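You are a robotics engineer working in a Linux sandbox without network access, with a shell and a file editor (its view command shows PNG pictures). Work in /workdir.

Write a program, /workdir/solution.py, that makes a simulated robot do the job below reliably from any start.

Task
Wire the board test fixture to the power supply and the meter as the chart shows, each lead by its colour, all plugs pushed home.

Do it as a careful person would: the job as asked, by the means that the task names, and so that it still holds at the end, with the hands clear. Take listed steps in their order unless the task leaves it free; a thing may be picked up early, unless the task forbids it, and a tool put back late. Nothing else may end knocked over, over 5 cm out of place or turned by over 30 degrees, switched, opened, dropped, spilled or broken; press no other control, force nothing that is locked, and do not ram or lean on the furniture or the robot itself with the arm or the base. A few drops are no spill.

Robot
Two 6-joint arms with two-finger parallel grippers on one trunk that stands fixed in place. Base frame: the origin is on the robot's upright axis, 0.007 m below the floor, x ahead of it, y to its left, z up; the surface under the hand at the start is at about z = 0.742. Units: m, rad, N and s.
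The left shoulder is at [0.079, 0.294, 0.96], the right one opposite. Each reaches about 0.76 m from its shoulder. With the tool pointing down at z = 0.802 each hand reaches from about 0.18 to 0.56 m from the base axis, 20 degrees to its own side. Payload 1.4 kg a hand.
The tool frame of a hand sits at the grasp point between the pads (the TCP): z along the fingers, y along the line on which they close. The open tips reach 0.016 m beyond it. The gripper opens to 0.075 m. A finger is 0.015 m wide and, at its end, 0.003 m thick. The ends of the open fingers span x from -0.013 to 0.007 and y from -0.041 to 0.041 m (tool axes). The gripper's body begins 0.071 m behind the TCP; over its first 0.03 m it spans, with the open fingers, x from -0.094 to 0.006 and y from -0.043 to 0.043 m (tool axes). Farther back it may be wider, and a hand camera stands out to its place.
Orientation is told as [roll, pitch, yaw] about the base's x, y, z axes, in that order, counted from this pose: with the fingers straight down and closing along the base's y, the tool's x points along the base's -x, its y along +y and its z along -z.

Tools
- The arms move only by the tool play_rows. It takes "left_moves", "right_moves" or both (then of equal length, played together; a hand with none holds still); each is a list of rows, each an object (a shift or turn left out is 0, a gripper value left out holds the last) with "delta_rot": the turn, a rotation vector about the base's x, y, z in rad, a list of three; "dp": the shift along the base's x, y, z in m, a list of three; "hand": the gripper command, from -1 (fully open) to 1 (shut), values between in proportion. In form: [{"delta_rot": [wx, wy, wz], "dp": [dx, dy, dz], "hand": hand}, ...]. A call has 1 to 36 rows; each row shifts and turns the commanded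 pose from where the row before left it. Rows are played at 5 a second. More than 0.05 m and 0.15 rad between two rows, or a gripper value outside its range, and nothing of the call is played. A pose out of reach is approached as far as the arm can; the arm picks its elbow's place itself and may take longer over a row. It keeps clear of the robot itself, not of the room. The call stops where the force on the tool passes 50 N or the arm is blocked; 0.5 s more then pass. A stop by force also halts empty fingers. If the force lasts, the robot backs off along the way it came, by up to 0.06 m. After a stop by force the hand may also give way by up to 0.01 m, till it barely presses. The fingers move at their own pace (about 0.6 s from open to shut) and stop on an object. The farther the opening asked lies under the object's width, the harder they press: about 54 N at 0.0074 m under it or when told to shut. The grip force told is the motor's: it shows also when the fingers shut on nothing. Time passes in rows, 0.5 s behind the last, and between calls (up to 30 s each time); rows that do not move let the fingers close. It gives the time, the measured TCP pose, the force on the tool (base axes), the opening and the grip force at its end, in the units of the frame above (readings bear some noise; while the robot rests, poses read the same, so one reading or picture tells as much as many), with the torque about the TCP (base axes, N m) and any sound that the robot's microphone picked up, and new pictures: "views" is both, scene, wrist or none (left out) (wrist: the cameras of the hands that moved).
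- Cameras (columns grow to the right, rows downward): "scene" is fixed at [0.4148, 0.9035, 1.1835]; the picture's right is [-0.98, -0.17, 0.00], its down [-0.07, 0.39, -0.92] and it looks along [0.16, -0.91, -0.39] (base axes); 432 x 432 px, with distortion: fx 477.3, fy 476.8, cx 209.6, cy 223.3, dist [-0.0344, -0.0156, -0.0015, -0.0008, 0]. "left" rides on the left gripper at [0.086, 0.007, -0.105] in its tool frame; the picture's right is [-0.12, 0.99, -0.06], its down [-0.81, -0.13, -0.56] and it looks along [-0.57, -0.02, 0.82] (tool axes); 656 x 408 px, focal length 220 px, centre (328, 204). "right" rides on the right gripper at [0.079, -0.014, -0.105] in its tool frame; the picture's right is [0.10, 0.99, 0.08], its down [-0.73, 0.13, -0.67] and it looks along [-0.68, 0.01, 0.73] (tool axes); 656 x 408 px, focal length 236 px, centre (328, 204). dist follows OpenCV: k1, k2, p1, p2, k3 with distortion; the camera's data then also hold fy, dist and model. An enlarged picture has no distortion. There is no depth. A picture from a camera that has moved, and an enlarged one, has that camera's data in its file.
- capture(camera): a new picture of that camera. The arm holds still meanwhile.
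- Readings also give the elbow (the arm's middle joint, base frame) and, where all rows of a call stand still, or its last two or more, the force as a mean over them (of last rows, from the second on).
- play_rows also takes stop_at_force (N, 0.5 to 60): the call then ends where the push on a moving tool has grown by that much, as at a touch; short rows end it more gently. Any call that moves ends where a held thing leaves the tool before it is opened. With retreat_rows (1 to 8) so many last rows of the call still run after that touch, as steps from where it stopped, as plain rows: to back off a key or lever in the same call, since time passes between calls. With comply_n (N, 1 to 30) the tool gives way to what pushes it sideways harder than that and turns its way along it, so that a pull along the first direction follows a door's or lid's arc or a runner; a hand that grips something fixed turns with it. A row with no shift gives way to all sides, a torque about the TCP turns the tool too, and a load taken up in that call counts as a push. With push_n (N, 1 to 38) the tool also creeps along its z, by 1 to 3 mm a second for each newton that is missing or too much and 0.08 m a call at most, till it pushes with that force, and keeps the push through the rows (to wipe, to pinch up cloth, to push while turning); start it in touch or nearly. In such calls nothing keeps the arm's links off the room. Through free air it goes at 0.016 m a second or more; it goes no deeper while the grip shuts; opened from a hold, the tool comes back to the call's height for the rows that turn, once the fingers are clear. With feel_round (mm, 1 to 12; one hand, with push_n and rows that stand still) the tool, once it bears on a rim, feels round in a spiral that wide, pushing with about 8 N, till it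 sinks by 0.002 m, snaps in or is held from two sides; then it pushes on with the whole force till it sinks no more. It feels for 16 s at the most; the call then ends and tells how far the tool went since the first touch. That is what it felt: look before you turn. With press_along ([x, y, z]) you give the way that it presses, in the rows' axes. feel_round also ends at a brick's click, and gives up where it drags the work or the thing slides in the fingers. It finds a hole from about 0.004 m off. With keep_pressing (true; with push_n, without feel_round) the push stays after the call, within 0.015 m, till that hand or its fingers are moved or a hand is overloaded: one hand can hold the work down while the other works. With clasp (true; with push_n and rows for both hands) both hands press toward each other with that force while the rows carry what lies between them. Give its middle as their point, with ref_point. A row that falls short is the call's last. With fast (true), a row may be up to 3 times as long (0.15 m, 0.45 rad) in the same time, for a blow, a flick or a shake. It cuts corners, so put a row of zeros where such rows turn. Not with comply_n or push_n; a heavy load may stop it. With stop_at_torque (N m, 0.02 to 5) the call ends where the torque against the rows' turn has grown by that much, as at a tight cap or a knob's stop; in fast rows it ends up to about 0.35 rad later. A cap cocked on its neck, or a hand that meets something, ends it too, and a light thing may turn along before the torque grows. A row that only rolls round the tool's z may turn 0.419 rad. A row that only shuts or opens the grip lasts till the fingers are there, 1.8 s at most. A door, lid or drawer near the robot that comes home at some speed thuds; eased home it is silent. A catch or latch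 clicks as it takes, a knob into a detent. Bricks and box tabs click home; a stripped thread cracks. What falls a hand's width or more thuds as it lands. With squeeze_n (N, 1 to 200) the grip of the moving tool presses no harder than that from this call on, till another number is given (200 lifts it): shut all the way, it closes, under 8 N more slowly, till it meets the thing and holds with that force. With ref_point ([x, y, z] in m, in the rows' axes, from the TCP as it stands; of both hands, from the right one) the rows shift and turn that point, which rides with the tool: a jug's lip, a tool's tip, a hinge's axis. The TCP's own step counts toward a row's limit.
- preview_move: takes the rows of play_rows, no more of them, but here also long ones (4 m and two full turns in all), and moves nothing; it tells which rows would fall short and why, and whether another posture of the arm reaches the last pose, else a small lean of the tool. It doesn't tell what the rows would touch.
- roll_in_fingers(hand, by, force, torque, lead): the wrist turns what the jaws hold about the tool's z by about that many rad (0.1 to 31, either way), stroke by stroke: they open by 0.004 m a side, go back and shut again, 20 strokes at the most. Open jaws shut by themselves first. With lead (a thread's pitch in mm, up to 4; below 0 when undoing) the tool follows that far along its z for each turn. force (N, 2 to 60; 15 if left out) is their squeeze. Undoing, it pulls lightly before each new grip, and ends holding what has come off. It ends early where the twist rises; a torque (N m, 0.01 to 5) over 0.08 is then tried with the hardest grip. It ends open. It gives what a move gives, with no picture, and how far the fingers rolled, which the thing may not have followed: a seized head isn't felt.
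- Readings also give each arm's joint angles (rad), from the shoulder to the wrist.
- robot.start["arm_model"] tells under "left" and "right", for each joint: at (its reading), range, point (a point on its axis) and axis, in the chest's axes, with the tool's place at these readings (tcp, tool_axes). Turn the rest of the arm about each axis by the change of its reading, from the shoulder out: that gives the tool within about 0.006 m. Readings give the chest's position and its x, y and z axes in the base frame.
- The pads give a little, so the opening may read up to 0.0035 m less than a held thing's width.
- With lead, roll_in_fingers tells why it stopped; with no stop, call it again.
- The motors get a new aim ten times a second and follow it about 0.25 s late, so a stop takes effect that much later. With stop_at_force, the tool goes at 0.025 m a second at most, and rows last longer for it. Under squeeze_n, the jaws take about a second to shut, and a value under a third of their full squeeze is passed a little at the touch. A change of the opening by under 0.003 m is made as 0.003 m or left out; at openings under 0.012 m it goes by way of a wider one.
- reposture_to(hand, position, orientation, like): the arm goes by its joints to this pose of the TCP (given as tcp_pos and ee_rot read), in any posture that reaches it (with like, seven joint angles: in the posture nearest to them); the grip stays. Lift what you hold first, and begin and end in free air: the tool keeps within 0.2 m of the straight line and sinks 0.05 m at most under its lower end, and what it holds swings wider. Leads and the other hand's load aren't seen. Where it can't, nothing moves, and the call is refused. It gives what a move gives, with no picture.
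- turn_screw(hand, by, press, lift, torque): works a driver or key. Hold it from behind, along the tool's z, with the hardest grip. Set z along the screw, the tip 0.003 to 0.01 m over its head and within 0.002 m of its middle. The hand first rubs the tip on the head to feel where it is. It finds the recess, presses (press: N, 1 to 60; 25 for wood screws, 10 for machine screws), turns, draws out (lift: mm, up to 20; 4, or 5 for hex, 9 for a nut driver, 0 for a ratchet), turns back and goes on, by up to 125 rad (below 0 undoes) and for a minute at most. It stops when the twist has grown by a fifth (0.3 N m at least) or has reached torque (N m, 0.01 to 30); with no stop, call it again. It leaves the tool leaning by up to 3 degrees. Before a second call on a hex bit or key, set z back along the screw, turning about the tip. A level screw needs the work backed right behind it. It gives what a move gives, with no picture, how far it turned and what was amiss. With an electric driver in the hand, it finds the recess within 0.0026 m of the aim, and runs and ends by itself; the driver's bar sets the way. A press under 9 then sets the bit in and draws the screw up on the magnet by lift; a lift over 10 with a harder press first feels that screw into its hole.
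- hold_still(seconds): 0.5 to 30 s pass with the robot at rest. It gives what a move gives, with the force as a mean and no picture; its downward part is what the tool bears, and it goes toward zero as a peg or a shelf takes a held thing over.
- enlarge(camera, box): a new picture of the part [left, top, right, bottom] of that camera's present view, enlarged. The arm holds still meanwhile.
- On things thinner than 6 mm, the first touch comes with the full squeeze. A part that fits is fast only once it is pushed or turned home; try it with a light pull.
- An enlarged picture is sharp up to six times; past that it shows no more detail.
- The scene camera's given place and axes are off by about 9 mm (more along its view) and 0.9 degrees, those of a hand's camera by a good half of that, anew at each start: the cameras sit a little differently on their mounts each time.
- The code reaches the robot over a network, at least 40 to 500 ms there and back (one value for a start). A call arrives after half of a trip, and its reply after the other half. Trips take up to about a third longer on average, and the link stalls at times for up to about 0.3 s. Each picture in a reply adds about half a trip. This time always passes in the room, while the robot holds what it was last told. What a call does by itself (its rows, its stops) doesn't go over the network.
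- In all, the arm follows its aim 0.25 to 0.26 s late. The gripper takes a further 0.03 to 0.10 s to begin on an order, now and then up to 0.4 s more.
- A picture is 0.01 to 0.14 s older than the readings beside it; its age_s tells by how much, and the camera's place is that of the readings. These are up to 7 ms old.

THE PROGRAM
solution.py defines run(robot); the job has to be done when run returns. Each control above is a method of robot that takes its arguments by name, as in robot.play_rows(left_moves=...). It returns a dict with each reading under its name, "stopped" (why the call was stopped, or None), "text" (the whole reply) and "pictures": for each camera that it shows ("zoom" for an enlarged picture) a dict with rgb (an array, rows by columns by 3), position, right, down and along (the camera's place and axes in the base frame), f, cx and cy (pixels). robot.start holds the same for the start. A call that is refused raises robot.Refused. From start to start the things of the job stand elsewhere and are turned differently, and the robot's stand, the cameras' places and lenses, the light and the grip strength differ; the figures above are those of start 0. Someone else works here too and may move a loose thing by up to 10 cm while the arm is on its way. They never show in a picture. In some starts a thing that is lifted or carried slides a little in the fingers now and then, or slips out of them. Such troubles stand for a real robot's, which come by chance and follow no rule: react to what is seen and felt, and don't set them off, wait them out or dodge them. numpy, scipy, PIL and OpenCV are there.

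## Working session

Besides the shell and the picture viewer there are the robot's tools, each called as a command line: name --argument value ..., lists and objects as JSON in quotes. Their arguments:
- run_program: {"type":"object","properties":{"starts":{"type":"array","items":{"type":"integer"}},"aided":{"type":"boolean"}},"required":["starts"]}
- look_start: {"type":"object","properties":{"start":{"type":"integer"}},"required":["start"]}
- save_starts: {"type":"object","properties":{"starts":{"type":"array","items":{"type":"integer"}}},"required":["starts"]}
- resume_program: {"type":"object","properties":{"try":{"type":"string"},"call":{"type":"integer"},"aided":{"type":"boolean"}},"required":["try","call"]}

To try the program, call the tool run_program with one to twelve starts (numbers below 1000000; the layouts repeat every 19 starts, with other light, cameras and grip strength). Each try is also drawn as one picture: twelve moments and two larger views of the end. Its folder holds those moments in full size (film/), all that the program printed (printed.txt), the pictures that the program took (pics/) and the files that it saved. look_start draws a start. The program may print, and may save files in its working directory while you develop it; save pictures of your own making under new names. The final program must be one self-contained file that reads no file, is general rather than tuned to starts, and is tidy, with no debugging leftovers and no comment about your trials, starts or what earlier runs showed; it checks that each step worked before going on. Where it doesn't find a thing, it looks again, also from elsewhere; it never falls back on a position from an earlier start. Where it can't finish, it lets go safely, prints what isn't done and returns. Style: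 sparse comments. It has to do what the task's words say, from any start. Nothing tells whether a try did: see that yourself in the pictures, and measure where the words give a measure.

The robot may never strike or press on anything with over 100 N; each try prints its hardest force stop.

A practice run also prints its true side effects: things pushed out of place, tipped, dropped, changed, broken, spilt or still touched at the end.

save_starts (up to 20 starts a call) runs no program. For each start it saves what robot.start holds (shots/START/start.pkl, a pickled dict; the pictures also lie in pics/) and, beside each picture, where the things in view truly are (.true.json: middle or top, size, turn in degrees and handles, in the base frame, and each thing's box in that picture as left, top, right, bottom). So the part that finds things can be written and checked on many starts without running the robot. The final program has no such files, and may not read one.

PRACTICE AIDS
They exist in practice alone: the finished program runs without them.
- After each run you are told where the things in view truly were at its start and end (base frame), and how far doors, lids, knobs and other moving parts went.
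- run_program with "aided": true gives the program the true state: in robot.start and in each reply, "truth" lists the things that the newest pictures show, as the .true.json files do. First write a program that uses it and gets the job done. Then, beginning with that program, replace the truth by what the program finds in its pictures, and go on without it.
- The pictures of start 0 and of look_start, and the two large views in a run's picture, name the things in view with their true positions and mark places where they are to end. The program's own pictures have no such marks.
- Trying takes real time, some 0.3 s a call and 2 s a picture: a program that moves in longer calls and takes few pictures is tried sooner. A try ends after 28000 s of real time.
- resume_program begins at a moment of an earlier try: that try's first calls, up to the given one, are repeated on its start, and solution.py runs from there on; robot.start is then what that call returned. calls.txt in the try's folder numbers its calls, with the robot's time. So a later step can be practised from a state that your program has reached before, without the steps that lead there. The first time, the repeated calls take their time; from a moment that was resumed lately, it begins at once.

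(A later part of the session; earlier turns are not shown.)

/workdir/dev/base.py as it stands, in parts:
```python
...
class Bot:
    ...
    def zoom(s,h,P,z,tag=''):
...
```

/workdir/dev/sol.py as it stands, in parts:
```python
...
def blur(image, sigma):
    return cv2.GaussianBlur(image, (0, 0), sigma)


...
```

View /workdir/v/a.png

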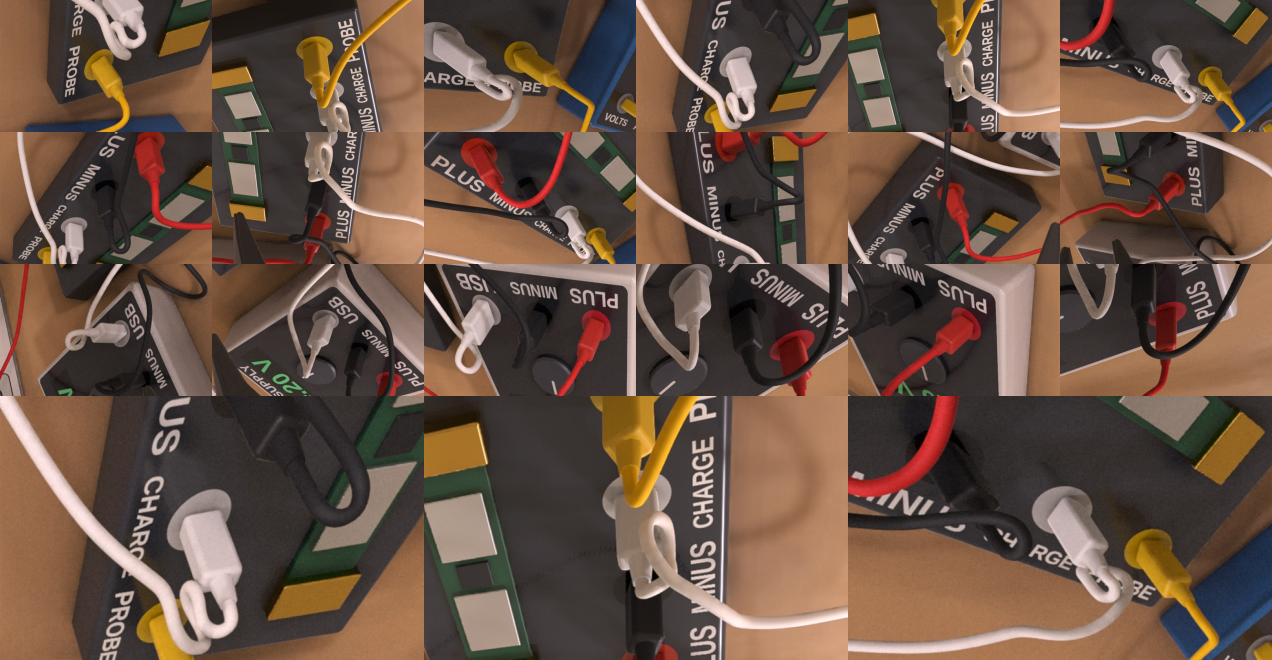

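```bash
cd /workdir; cat > charts.py <<'E'
import glob,cv2,sys,numpy as np
ims=[]
for d in sorted(glob.glob(f'/workdir/runs/{sys.argv[1]}_start*'),key=lambda d:int(d.split('start')[-1])):
    fs=sorted(glob.glob(d+'/pics/*_zoom.png'),key=lambda f:int(f.split('/')[-1].split('_')[0]))[:25]
    def paper(f):
        h=cv2.cvtColor(cv2.imread(f),cv2.COLOR_BGR2HSV); g=cv2.Laplacian(cv2.GaussianBlur(h[...,2],(0,0),1),cv2.CV_32F)
        return (((h[...,1]<70)&(h[...,2]>110))*cv2.blur(np.float32(abs(g)>3),(25,25))).mean()
    im=cv2.resize(cv2.imread(max(fs,key=paper))[::-1,::-1],(328,204),interpolation=cv2.INTER_AREA); im=np.uint8((im/255.)**.7*255)
    cv2.putText(im,d.split('start')[-1],(4,14),0,.5,(0,0,255)); ims.append(im)
while len(ims)%4: ims.append(ims[0]*0)
cv2.imwrite('/workdir/v/a.png',np.vstack([np.hstack(ims[i:i+4]) for i in range(0,len(ims),4)]))
E
python3 charts.py 064
```

```text
(no output)
```

View /workdir/v/a.png

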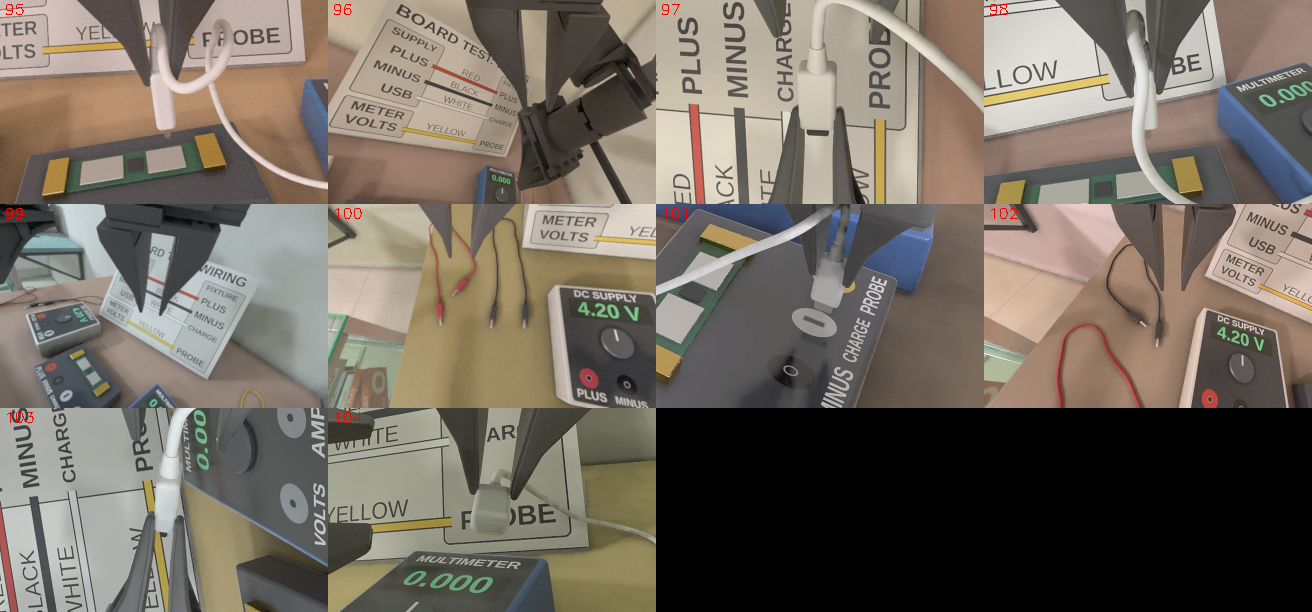

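run_program --starts '[105,106,107,108,109,110,111,112,113,114]'

```text
start 105: the program ran to its end; ended at 1457 s after 788 calls; force stops 0; side effects: none; picture: runs/065_start105/film.png
truly, at the start (base frame, m): red test lead middle [0.335, 0.493, 0.726]; red plug middle [0.216, 0.409, 0.731], turned 129.0 degrees; black test lead middle [0.442, 0.354, 0.728]; black plug middle [0.354, 0.314, 0.731], turned 79.0 degrees; black plug middle [0.284, 0.366, 0.731], turned 97.0 degrees; white test lead middle [0.431, -0.331, 0.728]; white plug middle [0.304, -0.31, 0.73], turned 77.0 degrees; white plug middle [0.315, -0.269, 0.729], turned 70.0 degrees; yellow test lead middle [0.424, -0.383, 0.729]; yellow plug middle [0.292, -0.4, 0.731], turned 87.0 degrees; yellow plug middle [0.294, -0.356, 0.731], turned 87.0 degrees; bench power supply middle [0.316, 0.198, 0.753], turned -91.0 degrees; bench meter middle [0.291, -0.16, 0.749], turned -86.0 degrees; board test fixture middle [0.333, 0.011, 0.744], turned -95.0 degrees; wiring chart middle [0.644, -0.043, 0.855], turned -88.0 degrees
truly, at the end (base frame, m): red test lead middle [0.291, 0.135, 0.804]; red plug middle [0.268, 0.24, 0.789], turned -82.0 degrees; red plug middle [0.308, 0.076, 0.769], turned 38.0 degrees; black test lead middle [0.335, 0.108, 0.785]; black plug middle [0.268, 0.199, 0.789], turned -171.0 degrees; black plug middle [0.305, 0.034, 0.769], turned -26.0 degrees; white test lead middle [0.321, 0.079, 0.79]; white plug middle [0.267, 0.156, 0.791], turned 177.0 degrees; white plug middle [0.301, -0.007, 0.773], turned 177.0 degrees; yellow test lead middle [0.209, -0.067, 0.782]; yellow plug middle [0.239, -0.14, 0.781], turned -86.0 degrees;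 yellow plug middle [0.297, -0.049, 0.769], turned 140.0 degrees; bench power supply middle [0.316, 0.198, 0.753], turned -91.0 degrees; bench meter middle [0.291, -0.16, 0.749], turned -86.0 degrees; board test fixture middle [0.333, 0.011, 0.744], turned -95.0 degrees; wiring chart middle [0.644, -0.043, 0.855], turned -88.0 degrees
All plugs are home.

start 106: the program ran to its end; ended at 1383 s after 810 calls; force stops 0; side effects: none; picture: runs/065_start106/film.png
truly, at the start (base frame, m): red test lead middle [0.56, -0.086, 0.729]; red plug middle [0.421, -0.039, 0.732], turned 63.0 degrees; red plug middle [0.501, 0.02, 0.732], turned 78.0 degrees; black test lead middle [0.62, -0.286, 0.729]; black plug middle [0.553, -0.185, 0.732], turned 20.0 degrees; white test lead middle [0.002, -0.574, 0.729]; white plug middle [-0.101, -0.474, 0.731], turned 38.0 degrees; yellow test lead middle [0.025, -0.756, 0.729]; yellow plug middle [-0.04, -0.636, 0.732], turned 30.0 degrees; wiring chart middle [0.427, -0.522, 0.859], turned -135.0 degrees; bench power supply middle [0.382, -0.227, 0.753], turned -164.0 degrees; board test fixture middle [0.21, -0.325, 0.744], turned -129.0 degrees; bench meter middle [0.122, -0.478, 0.749], turned -145.0 degrees
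truly, at the end (base frame, m): red test lead middle [0.299, -0.174, 0.793]; red plug middle [0.407, -0.173, 0.786], turned 85.0 degrees; black test lead middle [0.334, -0.263, 0.779]; black plug middle [0.358, -0.436, 0.732], turned -14.0 degrees; black plug middle [0.37, -0.184, 0.786], turned 112.0 degrees; white test lead middle [0.299, -0.245, 0.766]; white plug middle [0.332, -0.195, 0.788], turned 105.0 degrees; white plug middle [0.392, -0.349, 0.741], turned -128.0 degrees; yellow test lead middle [0.025, -0.756, 0.729]; yellow plug middle [-0.04, -0.636, 0.732], turned 30.0 degrees; wiring chart middle [0.427, -0.522, 0.859], turned -135.0 degrees; bench power supply middle [0.382, -0.227, 0.753], turned -164.0 degrees; board test fixture middle [0.21, -0.325, 0.744], turned -129.0 degrees; bench meter middle [0.122, -0.478, 0.749], turned -145.0 degrees
 out of reach
black lead to fixture MINUS: its socket is out of reach
black lead to fixture MINUS: its socket is out of reach
yellow lead to fixture PROBE: its socket is out of reach
yellow lead to fixture PROBE: its socket is out of reach
yellow lead to fixture PROBE: its socket is out of reach
yellow lead to fixture PROBE: its socket is out of reach
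yellow lead to meter VOLTS: its socket is out of reach
yellow lead to meter VOLTS: its socket is out of reach
yellow lead to meter VOLTS: its socket is out of reach
yellow lead to meter VOLTS: its socket is out of reach
white lead to fixture CHARGE: its socket is out of reach
white lead to fixture CHARGE: its socket is out of reach
white lead to fixture CHARGE: its socket is out of reach
white lead to fixture CHARGE: its socket is out of reach
black lead to fixture MINUS: its socket is out of reach
black lead to fixture MINUS: its socket is out of reach
black lead to fixture MINUS: its socket is out of reach
black lead to fixture MINUS: its socket is out of reach
yellow lead to fixture PROBE: its socket is out of reach
yellow lead to fixture PROBE: its socket is out of reach
yellow lead to fixture PROBE: its socket is out of reach
yellow lead to fixture PROBE: its socket is out of reach
yellow lead to meter VOLTS: its socket is out of reach
yellow lead to meter VOLTS: its socket is out of reach
yellow lead to meter VOLTS: its socket is out of reach
yellow lead to meter VOLTS: its socket is out of reach
white lead to fixture CHARGE: its socket is out of reach
white lead to fixture CHARGE: its socket is out of reach
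white lead to fixture CHARGE: its socket is out of reach
white lead to fixture CHARGE: its socket is out of reach
black lead to fixture MINUS: its socket is out of reach
black lead to fixture MINUS: its socket is out of reach
black lead to fixture MINUS: its socket is out of reach
black lead to fixture MINUS: its socket is out of reach
yellow lead to fixture PROBE: its socket is out of reach
yellow lead to fixture PROBE: its socket is out of reach
yellow lead to fixture PROBE: its socket is out of reach
yellow lead to fixture PROBE: its socket is out of reach
yellow lead to meter VOLTS: its socket is out of reach
yellow lead to meter VOLTS: its socket is out of reach
yellow lead to meter VOLTS: its socket is out of reach
yellow lead to meter VOLTS: its socket is out of reach
Not done: white lead to fixture CHARGE; black lead to fixture MINUS; yellow lead to fixture PROBE; yellow lead to meter VOLTS

start 107: the program ran to its end; ended at 1308 s after 744 calls; force stops 1, the hardest at 50 N; side effects: none; picture: runs/065_start107/film.png
truly, at the start (base frame, m): red test lead middle [0.376, 0.308, 0.728]; red plug middle [0.215, 0.272, 0.73], turned 81.0 degrees; red plug middle [0.288, 0.366, 0.73], turned 86.0 degrees; black test lead middle [0.623, 0.354, 0.728]; black plug middle [0.501, 0.275, 0.73], turned 97.0 degrees; black plug middle [0.494, 0.367, 0.73], turned 117.0 degrees; white test lead middle [0.495, -0.279, 0.727]; white plug middle [0.395, -0.374, 0.729], turned 127.0 degrees; white plug middle [0.365, -0.292, 0.729], turned 103.0 degrees; yellow test lead middle [0.616, -0.457, 0.728]; yellow plug middle [0.472, -0.455, 0.73], turned 97.0 degrees; yellow plug middle [0.515, -0.404, 0.73], turned 100.0 degrees; bench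 meter middle [0.386, -0.163, 0.749], turned -87.0 degrees; bench power supply middle [0.418, 0.197, 0.753], turned -89.0 degrees; board test fixture middle [0.4, -0.001, 0.744], turned -89.0 degrees; wiring chart middle [0.688, -0.026, 0.848], turned -105.0 degrees
truly, at the end (base frame, m): red test lead middle [0.376, 0.161, 0.801]; red plug middle [0.369, 0.06, 0.768], turned -105.0 degrees; red plug middle [0.37, 0.237, 0.788], turned -30.0 degrees; black test lead middle [0.318, 0.104, 0.784]; black plug middle [0.37, 0.019, 0.768], turned 70.0 degrees; black plug middle [0.37, 0.196, 0.788], turned -39.0 degrees; white test lead middle [0.318, 0.063, 0.778]; white plug middle [0.371, 0.154, 0.791], turned 3.0 degrees; white plug middle [0.371, -0.023, 0.772], turned -1.0 degrees; yellow test lead middle [0.308, -0.065, 0.768]; yellow plug middle [0.334, -0.143, 0.78], turned -62.0 degrees; yellow plug middle [0.372, -0.065, 0.768], turned -171.0 degrees; bench meter middle [0.386, -0.163, 0.749], turned -87.0 degrees; bench power supply middle [0.418, 0.197, 0.753], turned -89.0 degrees; board test fixture middle [0.4, -0.001, 0.744], turned -89.0 degrees; wiring chart middle [0.688, -0.026, 0.848], turned -105.0 degrees
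red lead to supply PLUS: no hand can get at the plug
All plugs are home.

start 108: the program ran to its end; ended at 1542 s after 938 calls; force stops 0; side effects: none; picture: runs/065_start108/film.png
truly, at the start (base frame, m): red test lead middle [0.402, 0.385, 0.729]; red plug middle [0.331, 0.383, 0.731], turned 36.0 degrees; red plug middle [0.249, 0.442, 0.731], turned 74.0 degrees; black test lead middle [0.388, 0.295, 0.73]; black plug middle [0.27, 0.252, 0.731], turned 99.0 degrees; black plug middle [0.249, 0.314, 0.731], turned 77.0 degrees; white test lead middle [0.363, -0.358, 0.729]; white plug middle [0.241, -0.361, 0.73], turned 56.0 degrees; white plug middle [0.242, -0.31, 0.73], turned 77.0 degrees; yellow test lead middle [0.51, -0.353, 0.729]; yellow plug middle [0.393, -0.433, 0.731], turned 122.0 degrees; yellow plug middle [0.38, -0.344, 0.732], turned 112.0 degrees; bench meter middle [0.379, -0.195, 0.749], turned -83.0 degrees; bench power supply middle [0.34, 0.161, 0.753], turned -90.0 degrees; board test fixture middle [0.338, -0.025, 0.744], turned -86.0 degrees; wiring chart middle [0.565, -0.003, 0.863], turned -86.0 degrees
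truly, at the end (base frame, m): red test lead middle [0.324, 0.084, 0.801]; red plug middle [0.295, 0.201, 0.786], turned -70.0 degrees; red plug middle [0.305, 0.032, 0.767], turned -56.0 degrees; black test lead middle [0.281, 0.113, 0.795]; black plug middle [0.295, 0.161, 0.786], turned -58.0 degrees; black plug middle [0.309, -0.008, 0.767], turned 36.0 degrees; white test lead middle [0.303, 0.014, 0.786]; white plug middle [0.295, 0.121, 0.789], turned 180.0 degrees; white plug middle [0.311, -0.047, 0.771], turned -178.0 degrees; yellow test lead middle [0.257, -0.166, 0.782]; yellow plug middle [0.315, -0.087, 0.767], turned -52.0 degrees; yellow plug middle [0.329, -0.179, 0.779], turned 177.0 degrees; bench meter middle [0.379, -0.195, 0.749], turned -83.0 degrees; bench power supply middle [0.34, 0.161, 0.753], turned -90.0 degrees; board test fixture middle [0.338, -0.025, 0.744], turned -86.0 degrees; wiring chart middle [0.565, -0.003, 0.863], turned -86.0 degrees
All plugs are home.

start 109: the program ran to its end; ended at 1517 s after 839 calls; force stops 0; side effects: none; picture: runs/065_start109/film.png
truly, at the start (base frame, m): red test lead middle [0.608, 0.339, 0.745]; red plug middle [0.482, 0.375, 0.747], turned 65.0 degrees; red plug middle [0.5, 0.415, 0.747], turned 65.0 degrees; black test lead middle [0.594, 0.307, 0.747]; black plug middle [0.457, 0.284, 0.748], turned 60.0 degrees; black plug middle [0.51, 0.283, 0.748], turned 156.0 degrees; white test lead middle [0.529, -0.316, 0.744]; white plug middle [0.397, -0.28, 0.746], turned 45.0 degrees; white plug middle [0.461, -0.224, 0.746], turned 101.0 degrees; yellow test lead middle [0.638, -0.471, 0.746]; yellow plug middle [0.549, -0.419, 0.747], turned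 26.0 degrees; yellow plug middle [0.507, -0.462, 0.748], turned 110.0 degrees; bench power supply middle [0.535, 0.189, 0.768], turned -92.0 degrees; board test fixture middle [0.529, 0.001, 0.76], turned -79.0 degrees; bench meter middle [0.583, -0.169, 0.765], turned -63.0 degrees
truly, at the end (base frame, m): red test lead middle [0.46, 0.186, 0.824]; red plug middle [0.492, 0.229, 0.801], turned -90.0 degrees; red plug middle [0.49, 0.053, 0.783], turned -16.0 degrees; black test lead middle [0.441, 0.119, 0.783]; black plug middle [0.49, 0.19, 0.801], turned -4.0 degrees; black plug middle [0.498, 0.014, 0.783], turned 171.0 degrees; white test lead middle [0.515, 0.06, 0.813]; white plug middle [0.489, 0.151, 0.804], turned 179.0 degrees; white plug middle [0.506, -0.023, 0.787], turned -167.0 degrees; yellow test lead middle [0.573, -0.137, 0.809]; yellow plug middle [0.513, -0.062, 0.783], turned -161.0 degrees; yellow plug middle [0.532, -0.171, 0.794], turned -3.0 degrees; bench power supply middle [0.535, 0.189, 0.768], turned -92.0 degrees; board test fixture middle [0.529, 0.001, 0.76], turned -79.0 degrees; bench meter middle [0.583, -0.169, 0.765], turned -63.0 degrees
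white lead to fixture CHARGE: the right arm was stopped
white lead to fixture CHARGE: the plug is not to be seen where it was
white lead to supply USB: could not find the plug
black lead to fixture MINUS: out of the right arm's reach
All plugs are home.

start 110: the program ran to its end; ended at 1929 s after 1084 calls; force stops 0; side effects: none; picture: runs/065_start110/film.png
truly, at the start (base frame, m): red test lead middle [0.654, 0.426, 0.746]; red plug middle [0.534, 0.373, 0.748], turned 124.0 degrees; red plug middle [0.522, 0.462, 0.748], turned 82.0 degrees; black test lead middle [0.496, 0.274, 0.746]; black plug middle [0.405, 0.176, 0.748], turned 111.0 degrees; black plug middle [0.389, 0.234, 0.748], turned 78.0 degrees; white test lead middle [0.512, -0.307, 0.745]; white plug middle [0.374, -0.333, 0.747], turned 95.0 degrees; white plug middle [0.403, -0.312, 0.747], turned 110.0 degrees; yellow test lead middle [0.704, -0.377, 0.746]; yellow plug middle [0.583, -0.376, 0.748], turned 67.0 degrees; yellow plug middle [0.571, -0.341, 0.748], turned 86.0 degrees; board test fixture middle [0.512, 0.004, 0.761], turned -81.0 degrees; bench power supply middle [0.575, 0.19, 0.769], turned -83.0 degrees; bench meter middle [0.506, -0.179, 0.765], turned -80.0 degrees
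truly, at the end (base frame, m): red test lead middle [0.459, 0.148, 0.806]; red plug middle [0.525, 0.224, 0.802], turned 5.0 degrees; red plug middle [0.476, 0.058, 0.784], turned -104.0 degrees; black test lead middle [0.443, 0.118, 0.796]; black plug middle [0.53, 0.185, 0.802], turned 67.0 degrees; black plug middle [0.482, 0.019, 0.784], turned 152.0 degrees; white test lead middle [0.54, 0.049, 0.794]; white plug middle [0.535, 0.146, 0.805], turned -171.0 degrees; white plug middle [0.487, -0.02, 0.787], turned -169.0 degrees; yellow test lead middle [0.44, -0.112, 0.819]; yellow plug middle [0.493, -0.058, 0.784], turned -151.0 degrees; yellow plug middle [0.456, -0.166, 0.795], turned -33.0 degrees; board test fixture middle [0.512, 0.004, 0.761], turned -81.0 degrees; bench power supply middle [0.574, 0.19, 0.769], turned -83.0 degrees; bench meter middle [0.506, -0.179, 0.765], turned -80.0 degrees
red lead to fixture PLUS: the plug did not go in
All plugs are home.

start 111: the program ran to its end; ended at 1453 s after 844 calls; force stops 0; side effects: none; picture: runs/065_start111/film.png
truly, at the start (base frame, m): red test lead middle [0.544, 0.401, 0.729]; red plug middle [0.422, 0.403, 0.731], turned 60.0 degrees; red plug middle [0.426, 0.488, 0.731], turned 57.0 degrees; black test lead middle [0.615, 0.285, 0.729]; black plug middle [0.488, 0.313, 0.731], turned 41.0 degrees; black plug middle [0.506, 0.319, 0.731], turned 55.0 degrees; white test lead middle [0.358, -0.279, 0.728]; white plug middle [0.227, -0.318, 0.73], turned 94.0 degrees; white plug middle [0.248, -0.246, 0.73], turned 52.0 degrees; yellow test lead middle [0.501, -0.392, 0.729]; yellow plug middle [0.366, -0.386, 0.731], turned 85.0 degrees; yellow plug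 middle [0.378, -0.371, 0.731], turned 91.0 degrees; bench meter middle [0.392, -0.142, 0.749], turned -88.0 degrees; board test fixture middle [0.346, 0.024, 0.744], turned -93.0 degrees; bench power supply middle [0.353, 0.22, 0.753], turned -100.0 degrees; wiring chart middle [0.673, 0.011, 0.868], turned -105.0 degrees
truly, at the end (base frame, m): red test lead middle [0.297, 0.192, 0.793]; red plug middle [0.316, 0.266, 0.786], turned -68.0 degrees; red plug middle [0.322, 0.085, 0.767], turned 47.0 degrees; black test lead middle [0.322, 0.118, 0.774]; black plug middle [0.319, 0.045, 0.767], turned 137.0 degrees; black plug middle [0.309, 0.227, 0.786], turned -22.0 degrees; white test lead middle [0.276, 0.074, 0.773]; white plug middle [0.302, 0.189, 0.789], turned -11.0 degrees; white plug middle [0.316, 0.006, 0.771], turned 174.0 degrees; yellow test lead middle [0.274, -0.113, 0.772]; yellow plug middle [0.344, -0.122, 0.779], turned -137.0 degrees; yellow plug middle [0.315, -0.034, 0.767], turned 116.0 degrees; bench meter middle [0.392, -0.142, 0.749], turned -88.0 degrees; board test fixture middle [0.346, 0.024, 0.744], turned -93.0 degrees; bench power supply middle [0.353, 0.22, 0.753], turned -100.0 degrees; wiring chart middle [0.673, 0.011, 0.868], turned -105.0 degrees
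black lead to supply MINUS: the fingers did not close on the plug
All plugs are home.

start 112: the program ran to its end; ended at 1390 s after 764 calls; force stops 0; side effects: none; picture: runs/065_start112/film.png
truly, at the start (base frame, m): red test lead middle [0.305, 0.503, 0.734]; black test lead middle [0.554, 0.342, 0.732]; black plug middle [0.423, 0.361, 0.735], turned 75.0 degrees; black plug middle [0.445, 0.429, 0.735], turned 59.0 degrees; white test lead middle [0.315, -0.275, 0.732]; white plug middle [0.209, -0.216, 0.733], turned 57.0 degrees; yellow test lead middle [0.517, -0.402, 0.733]; yellow plug middle [0.385, -0.367, 0.735], turned 82.0 degrees; yellow plug middle [0.415, -0.352, 0.735], turned 35.0 degrees; bench meter middle [0.333, -0.117, 0.753], turned -84.0 degrees; bench power supply middle [0.378, 0.252, 0.757], turned -90.0 degrees; board test fixture middle [0.311, 0.052, 0.748], turned -89.0 degrees; wiring chart middle [0.578, 0.069, 0.855], turned -90.0 degrees
truly, at the end (base frame, m): red test lead middle [0.325, 0.187, 0.813]; red plug middle [0.33, 0.294, 0.793], turned 27.0 degrees; red plug middle [0.28, 0.114, 0.773], turned -60.0 degrees; black test lead middle [0.311, 0.185, 0.794]; black plug middle [0.28, 0.072, 0.773], turned 131.0 degrees; black plug middle [0.33, 0.252, 0.793], turned 42.0 degrees; white test lead middle [0.261, 0.109, 0.781]; white plug middle [0.33, 0.21, 0.795], turned -2.0 degrees; white plug middle [0.28, 0.031, 0.777], turned 179.0 degrees; yellow test lead middle [0.284, -0.056, 0.789]; yellow plug middle [0.282, -0.011, 0.773], turned -129.0 degrees; yellow plug middle [0.281, -0.1, 0.785], turned -54.0 degrees; bench meter middle [0.333, -0.117, 0.753], turned -84.0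 degrees; bench power supply middle [0.378, 0.252, 0.757], turned -90.0 degrees; board test fixture middle [0.311, 0.052, 0.748], turned -89.0 degrees; wiring chart middle [0.578, 0.069, 0.855], turned -90.0 degrees
All plugs are home.

start 113: the program ran to its end; ended at 1643 s after 821 calls; force stops 0; side effects: none; picture: runs/065_start113/film.png
truly, at the start (base frame, m): red test lead middle [0.417, 0.38, 0.731]; red plug middle [0.279, 0.408, 0.733], turned 59.0 degrees; red plug middle [0.314, 0.426, 0.733], turned 101.0 degrees; black test lead middle [0.356, 0.343, 0.73]; black plug middle [0.249, 0.252, 0.733], turned 127.0 degrees; black plug middle [0.23, 0.394, 0.733], turned 56.0 degrees; white test lead middle [0.457, -0.35, 0.732]; white plug middle [0.315, -0.373, 0.732], turned 97.0 degrees; white plug middle [0.362, -0.314, 0.731], turned 130.0 degrees; yellow test lead middle [0.504, -0.376, 0.73]; yellow plug middle [0.413, -0.438, 0.733], turned 102.0 degrees; yellow plug middle [0.36, -0.409, 0.733], turned 102.0 degrees; bench meter middle [0.363, -0.164, 0.75], turned -97.0 degrees; bench power supply middle [0.374, 0.203, 0.754], turned -80.0 degrees; board test fixture middle [0.385, 0.013, 0.746], turned -76.0 degrees; wiring chart middle [0.625, 0.078, 0.854], turned -98.0 degrees
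truly, at the end (base frame, m): red test lead middle [0.329, 0.137, 0.78]; red plug middle [0.321, 0.234, 0.788], turned -59.0 degrees; red plug middle [0.342, 0.065, 0.769], turned -9.0 degrees; black test lead middle [0.275, 0.094, 0.803]; black plug middle [0.352, 0.026, 0.769], turned 9.0 degrees; black plug middle [0.328, 0.194, 0.789], turned 122.0 degrees; white test lead middle [0.299, 0.056, 0.773]; white plug middle [0.336, 0.155, 0.791], turned 12.0 degrees; white plug middle [0.362, -0.013, 0.773], turned -168.0 degrees; yellow test lead middle [0.293, -0.053, 0.766]; yellow plug middle [0.317, -0.137, 0.781], turned 42.0 degrees; yellow plug middle [0.372, -0.052, 0.769], turned -178.0 degrees; bench meter middle [0.363, -0.164, 0.75], turned -97.0 degrees; bench power supply middle [0.374, 0.203, 0.754], turned -80.0 degrees; board test fixture middle [0.385, 0.014, 0.746], turned -76.0 degrees; wiring chart middle [0.625, 0.078, 0.854], turned -98.0 degrees
All plugs are home.

start 114: the program ran to its end; ended at 1698 s after 897 calls; force stops 0; side effects: none; picture: runs/065_start114/film.png
truly, at the start (base frame, m): red test lead middle [0.563, 0.362, 0.746]; red plug middle [0.45, 0.423, 0.748], turned 48.0 degrees; red plug middle [0.47, 0.46, 0.747], turned 56.0 degrees; black test lead middle [0.557, 0.379, 0.745]; black plug middle [0.448, 0.303, 0.747], turned 111.0 degrees; black plug middle [0.43, 0.343, 0.747], turned 114.0 degrees; white test lead middle [0.589, -0.208, 0.758]; white plug middle [0.494, -0.289, 0.746], turned 137.0 degrees; white plug middle [0.501, -0.27, 0.753], turned 148.0 degrees; yellow test lead middle [0.566, -0.321, 0.745]; yellow plug middle [0.497, -0.435, 0.747], turned 133.0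 degrees; yellow plug middle [0.473, -0.411, 0.747], turned 151.0 degrees; board test fixture middle [0.526, 0.024, 0.761], turned -93.0 degrees; bench meter middle [0.517, -0.15, 0.765], turned -102.0 degrees; bench power supply middle [0.573, 0.218, 0.769], turned -86.0 degrees
truly, at the end (base frame, m): red test lead middle [0.509, 0.16, 0.828]; red plug middle [0.5, 0.087, 0.784], turned -24.0 degrees; red plug middle [0.524, 0.256, 0.804], turned 83.0 degrees; black test lead middle [0.56, 0.148, 0.818]; black plug middle [0.527, 0.215, 0.804], turned -17.0 degrees; black plug middle [0.498, 0.046, 0.784], turned 5.0 degrees; white test lead middle [0.466, 0.088, 0.809]; white plug middle [0.529, 0.174, 0.807], turned 6.0 degrees; white plug middle [0.495, 0.005, 0.788], turned -6.0 degrees; yellow test lead middle [0.524, -0.123, 0.808]; yellow plug middle [0.493, -0.036, 0.785], turned -65.0 degrees; yellow plug middle [0.473, -0.118, 0.796], turned 55.0 degrees; board test fixture middle [0.526, 0.024, 0.761], turned -93.0 degrees; bench meter middle [0.517, -0.15, 0.765], turned -102.0 degrees; bench power supply middle [0.573, 0.218, 0.769], turned -86.0 degrees
white lead to fixture CHARGE: the plug did not go in
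All plugs are home.
```

```bash
cd /workdir; cmp solution.py dev/final_a.py.txt && echo "file unchanged"
echo "--- troubles"; for d in runs/064_* runs/065_*; do echo "${d#runs/}: $(grep -v 'All plugs\|Not done' $d/printed.txt | sed 's/.*: //' | sort | uniq -c | tr -s ' ' | tr '\n' ';')"; done
echo "--- file access / leftovers"; grep -nE "open\(|pickle|imwrite|imread|np\.load|truth|/workdir|TODO|say\(|note\(|stage\(" solution.py | cut -c1-120
echo "--- comments"; grep -nE "^\s*# |  # " solution.py | grep -v -- "-----" | cut -c1-150
echo "--- mentions"; grep -niE '""".*(trial|earlier run|start [0-9]|layout|debug)' solution.py | cut -c1-150
python3 - <<'E'
import glob,cv2,json,re,numpy as np
ims=[]
for d in sorted(glob.glob('/workdir/runs/06[45]_start*'),key=lambda d:int(d.split('start')[-1])):
    fs=sorted(glob.glob(d+'/pics/*.png'),key=lambda f:int(f.split('/')[-1].split('_')[0]))
    f=[f for f in fs if 'zoom' in f][0]
    im=cv2.resize(cv2.imread(f)[::-1,::-1],(328,204),interpolation=cv2.INTER_AREA); im=np.uint8((im/255.)**.7*255)
    cv2.putText(im,d.split('start')[-1],(4,14),0,.5,(0,0,255)); ims.append(im)
cv2.imwrite('/workdir/v/a.png',np.vstack([np.hstack(ims[i:i+4]) for i in range(0,len(ims),4)]))
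E
```

```text
file unchanged
--- troubles
064_start100:  1 the plug did not go in;
064_start101:  1 the fingers did not close on the plug; 1 the right arm was stopped;
064_start102: 
064_start103:  1 the fingers did not close on the plug;
064_start104: 
064_start95:  1 could not line the plug up; 1 the fingers did not close on the plug; 1 the plug did not go in; 1 the plug is not to be seen where it was;
064_start96: 
064_start97:  3 could not find the plug;
064_start98:  7 could not find the plug; 1 out of the right arm's reach; 1 the plug did not go in;
064_start99:  1 the fingers did not close on the plug;
065_start105: 
065_start106:  1 could not find the plug; 64 its socket is out of reach; 1 neither the plug nor its cord can be got at; 1 the other hand can't take the plug;
065_start107:  1 no hand can get at the plug;
065_start108: 
065_start109:  1 could not find the plug; 1 out of the right arm's reach; 1 the plug is not to be seen where it was; 1 the right arm was stopped;
065_start110:  1 the plug did not go in;
065_start111:  1 the fingers did not close on the plug;
065_start112: 
065_start113: 
065_start114:  1 the plug did not go in;
--- file access / leftovers
--- comments
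197:# The lettering of the chart without its coloured lines, 2 mm a dot.
299:# Width, depth and height of each case and the places of its sockets, in mm at scale 1.
468:# Where each socket's line ends on the chart, in mm from the middle of its lower edge.
553:# A finger's sections in the tool's frame: z, x of its slanting back, thickness. Its straight edge is at x = 6 mm.
557:# Corners of the plate that carries the robot's shoulders.
650:# What may be wrong with the readings: joint zeros, sag under gravity, camera mount, shoulder mount.
663:        self.limits[0, 1] = 1.17  # farther in, the upper arm meets the trunk
807:# Thickness, width and length of the body and of the metal, in mm at scale 1.
810:# How far apart the ends of a lead may be held without a pull, and how far they are apart when it is straight.
815:# The passes of a fit: how far it looks in mm, and the scatter and the blur in mm of each round of tries.
1564:# Shapes seen from above, as strips in mm: weight, middle and half length along the shape, least and most distance aside.
1807:# How far behind the front face a grip's cover ends: two hands fit on the body with a gap between them.
1879:    # The cord leaves the fingers on the camera's side, and winds under the plug if it has to go the other way.
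2111:    # A plug that has been found in the same place again is just hidden from this camera.
2120:    # Touching the table with the fingertips gives the deepest grip, and the plug's true height.
2690:    # The yoke is as black as a cord, and may reach a little farther than reckoned.
2743:# A lead's first plug should go to an instrument that it can't easily drag along.
2745:# A fit that finds nothing to work on ends a step like any other trouble.
--- mentions
```

View /workdir/v/a.png

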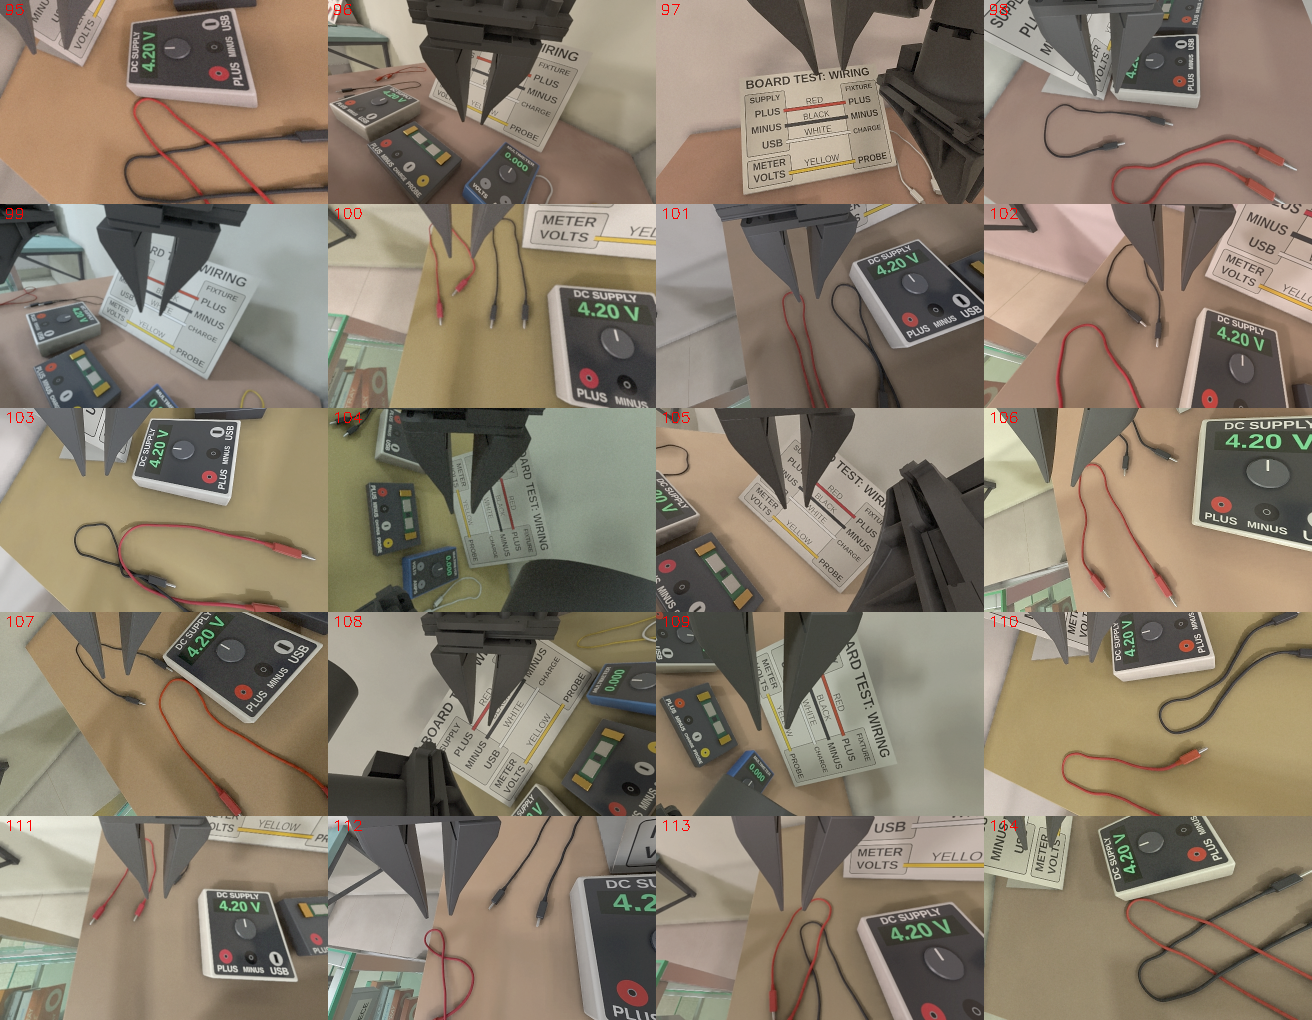

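View /workdir/runs/065_start106/film.png

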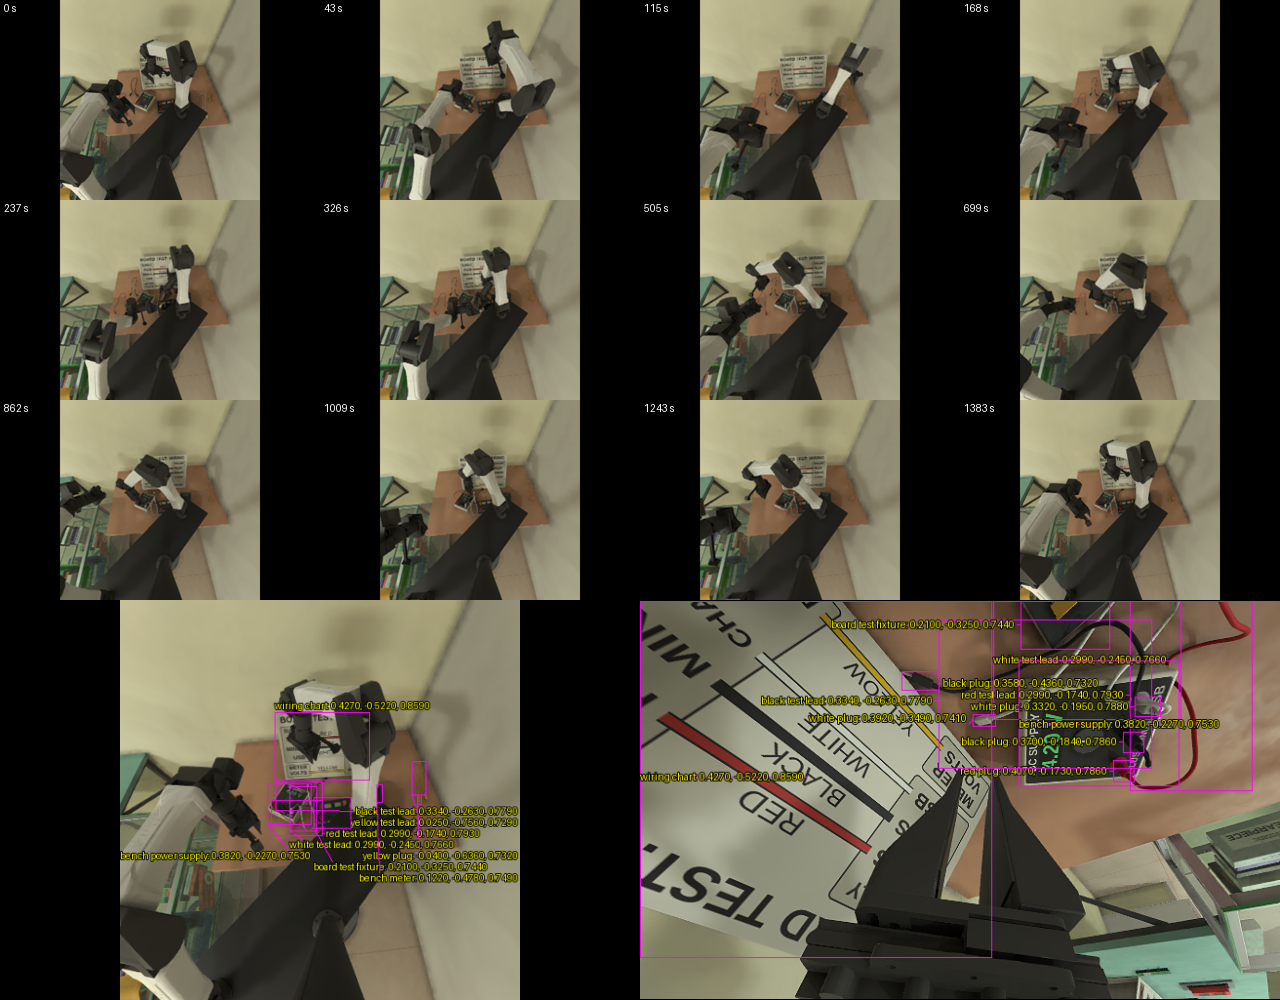

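```bash
cd /workdir; python3 - <<'E'
import glob,cv2,json,numpy as np
C={95:(.82,.03),114:(.82,.03),98:(.8,0),100:(.603,.047),101:(.668,.008),102:(.675,.027),103:(.78,.02),106:(.427,-.522),107:(.688,-.026),110:(.8,0),111:(.673,.011),112:(.578,.069),113:(.625,.078)}
del C[106]
ref=[f for f in sorted(glob.glob('/workdir/runs/064_start97/pics/*zoom.png'),key=lambda f:int(f.split('/')[-1].split('_')[0]))][0]
R=cv2.imread(ref)[::-1,::-1]
M=cv2.getPerspectiveTransform(np.float32([[178,150],[446,126],[490,356],[174,386]]),np.float32([[8,8],[320,8],[320,226],[8,226]]))
R=cv2.warpPerspective(R,M,(328,234)); S=cv2.SIFT_create(); k0,d0=S.detectAndCompute(R,None); B=cv2.BFMatcher(); ims=[]
for s in sorted(C):
    d=glob.glob(f'/workdir/runs/06[45]_start{s}')[0]; best=(-1,R*0)
    for f in sorted(glob.glob(d+'/pics/*.png'),key=lambda f:int(f.split('/')[-1].split('_')[0]))[:40]:
        im=cv2.imread(f); im=cv2.resize(im,None,fx=1.5,fy=1.5); k,de=S.detectAndCompute(im,None)
        if de is None or len(k)<10: continue
        m=[a for a,b in B.knnMatch(d0,de,k=2) if a.distance<.8*b.distance]
        if len(m)<8: continue
        H,_=cv2.findHomography(np.float32([k[a.trainIdx].pt for a in m]),np.float32([k0[a.queryIdx].pt for a in m]),cv2.RANSAC,3)
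        if H is None: continue
        w=cv2.warpPerspective(im,H,(328,234)); c=np.corrcoef(w[10:-10,10:-10].mean(2).ravel(),R[10:-10,10:-10].mean(2).ravel())[0,1]
        if c>best[0]: best=(c,w)
    im=np.uint8((best[1]/255.)**.7*255); cv2.putText(im,str(s),(4,44),0,.5,(0,0,255)); ims.append(im)
cv2.imwrite('/workdir/v/a.png',np.vstack([np.hstack(ims[i:i+4]) for i in range(0,12,4)]))
E
```

```text
(no output)
```

View /workdir/v/a.png

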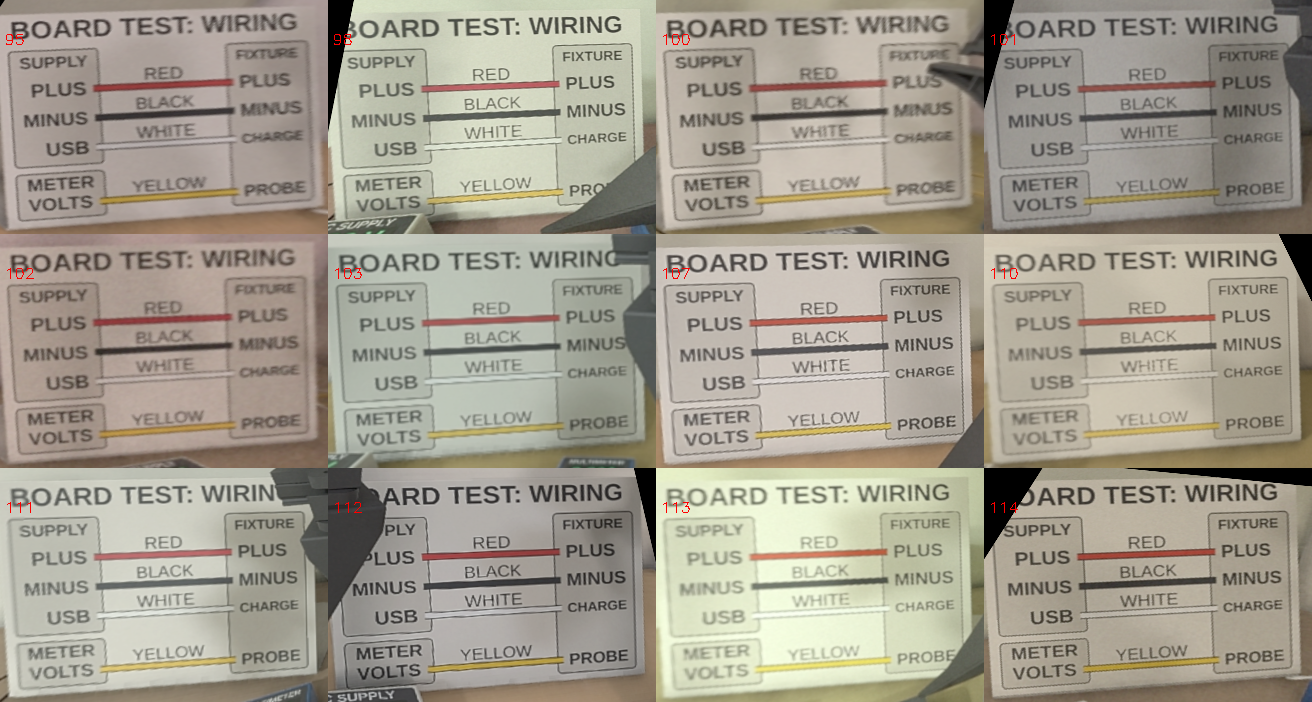

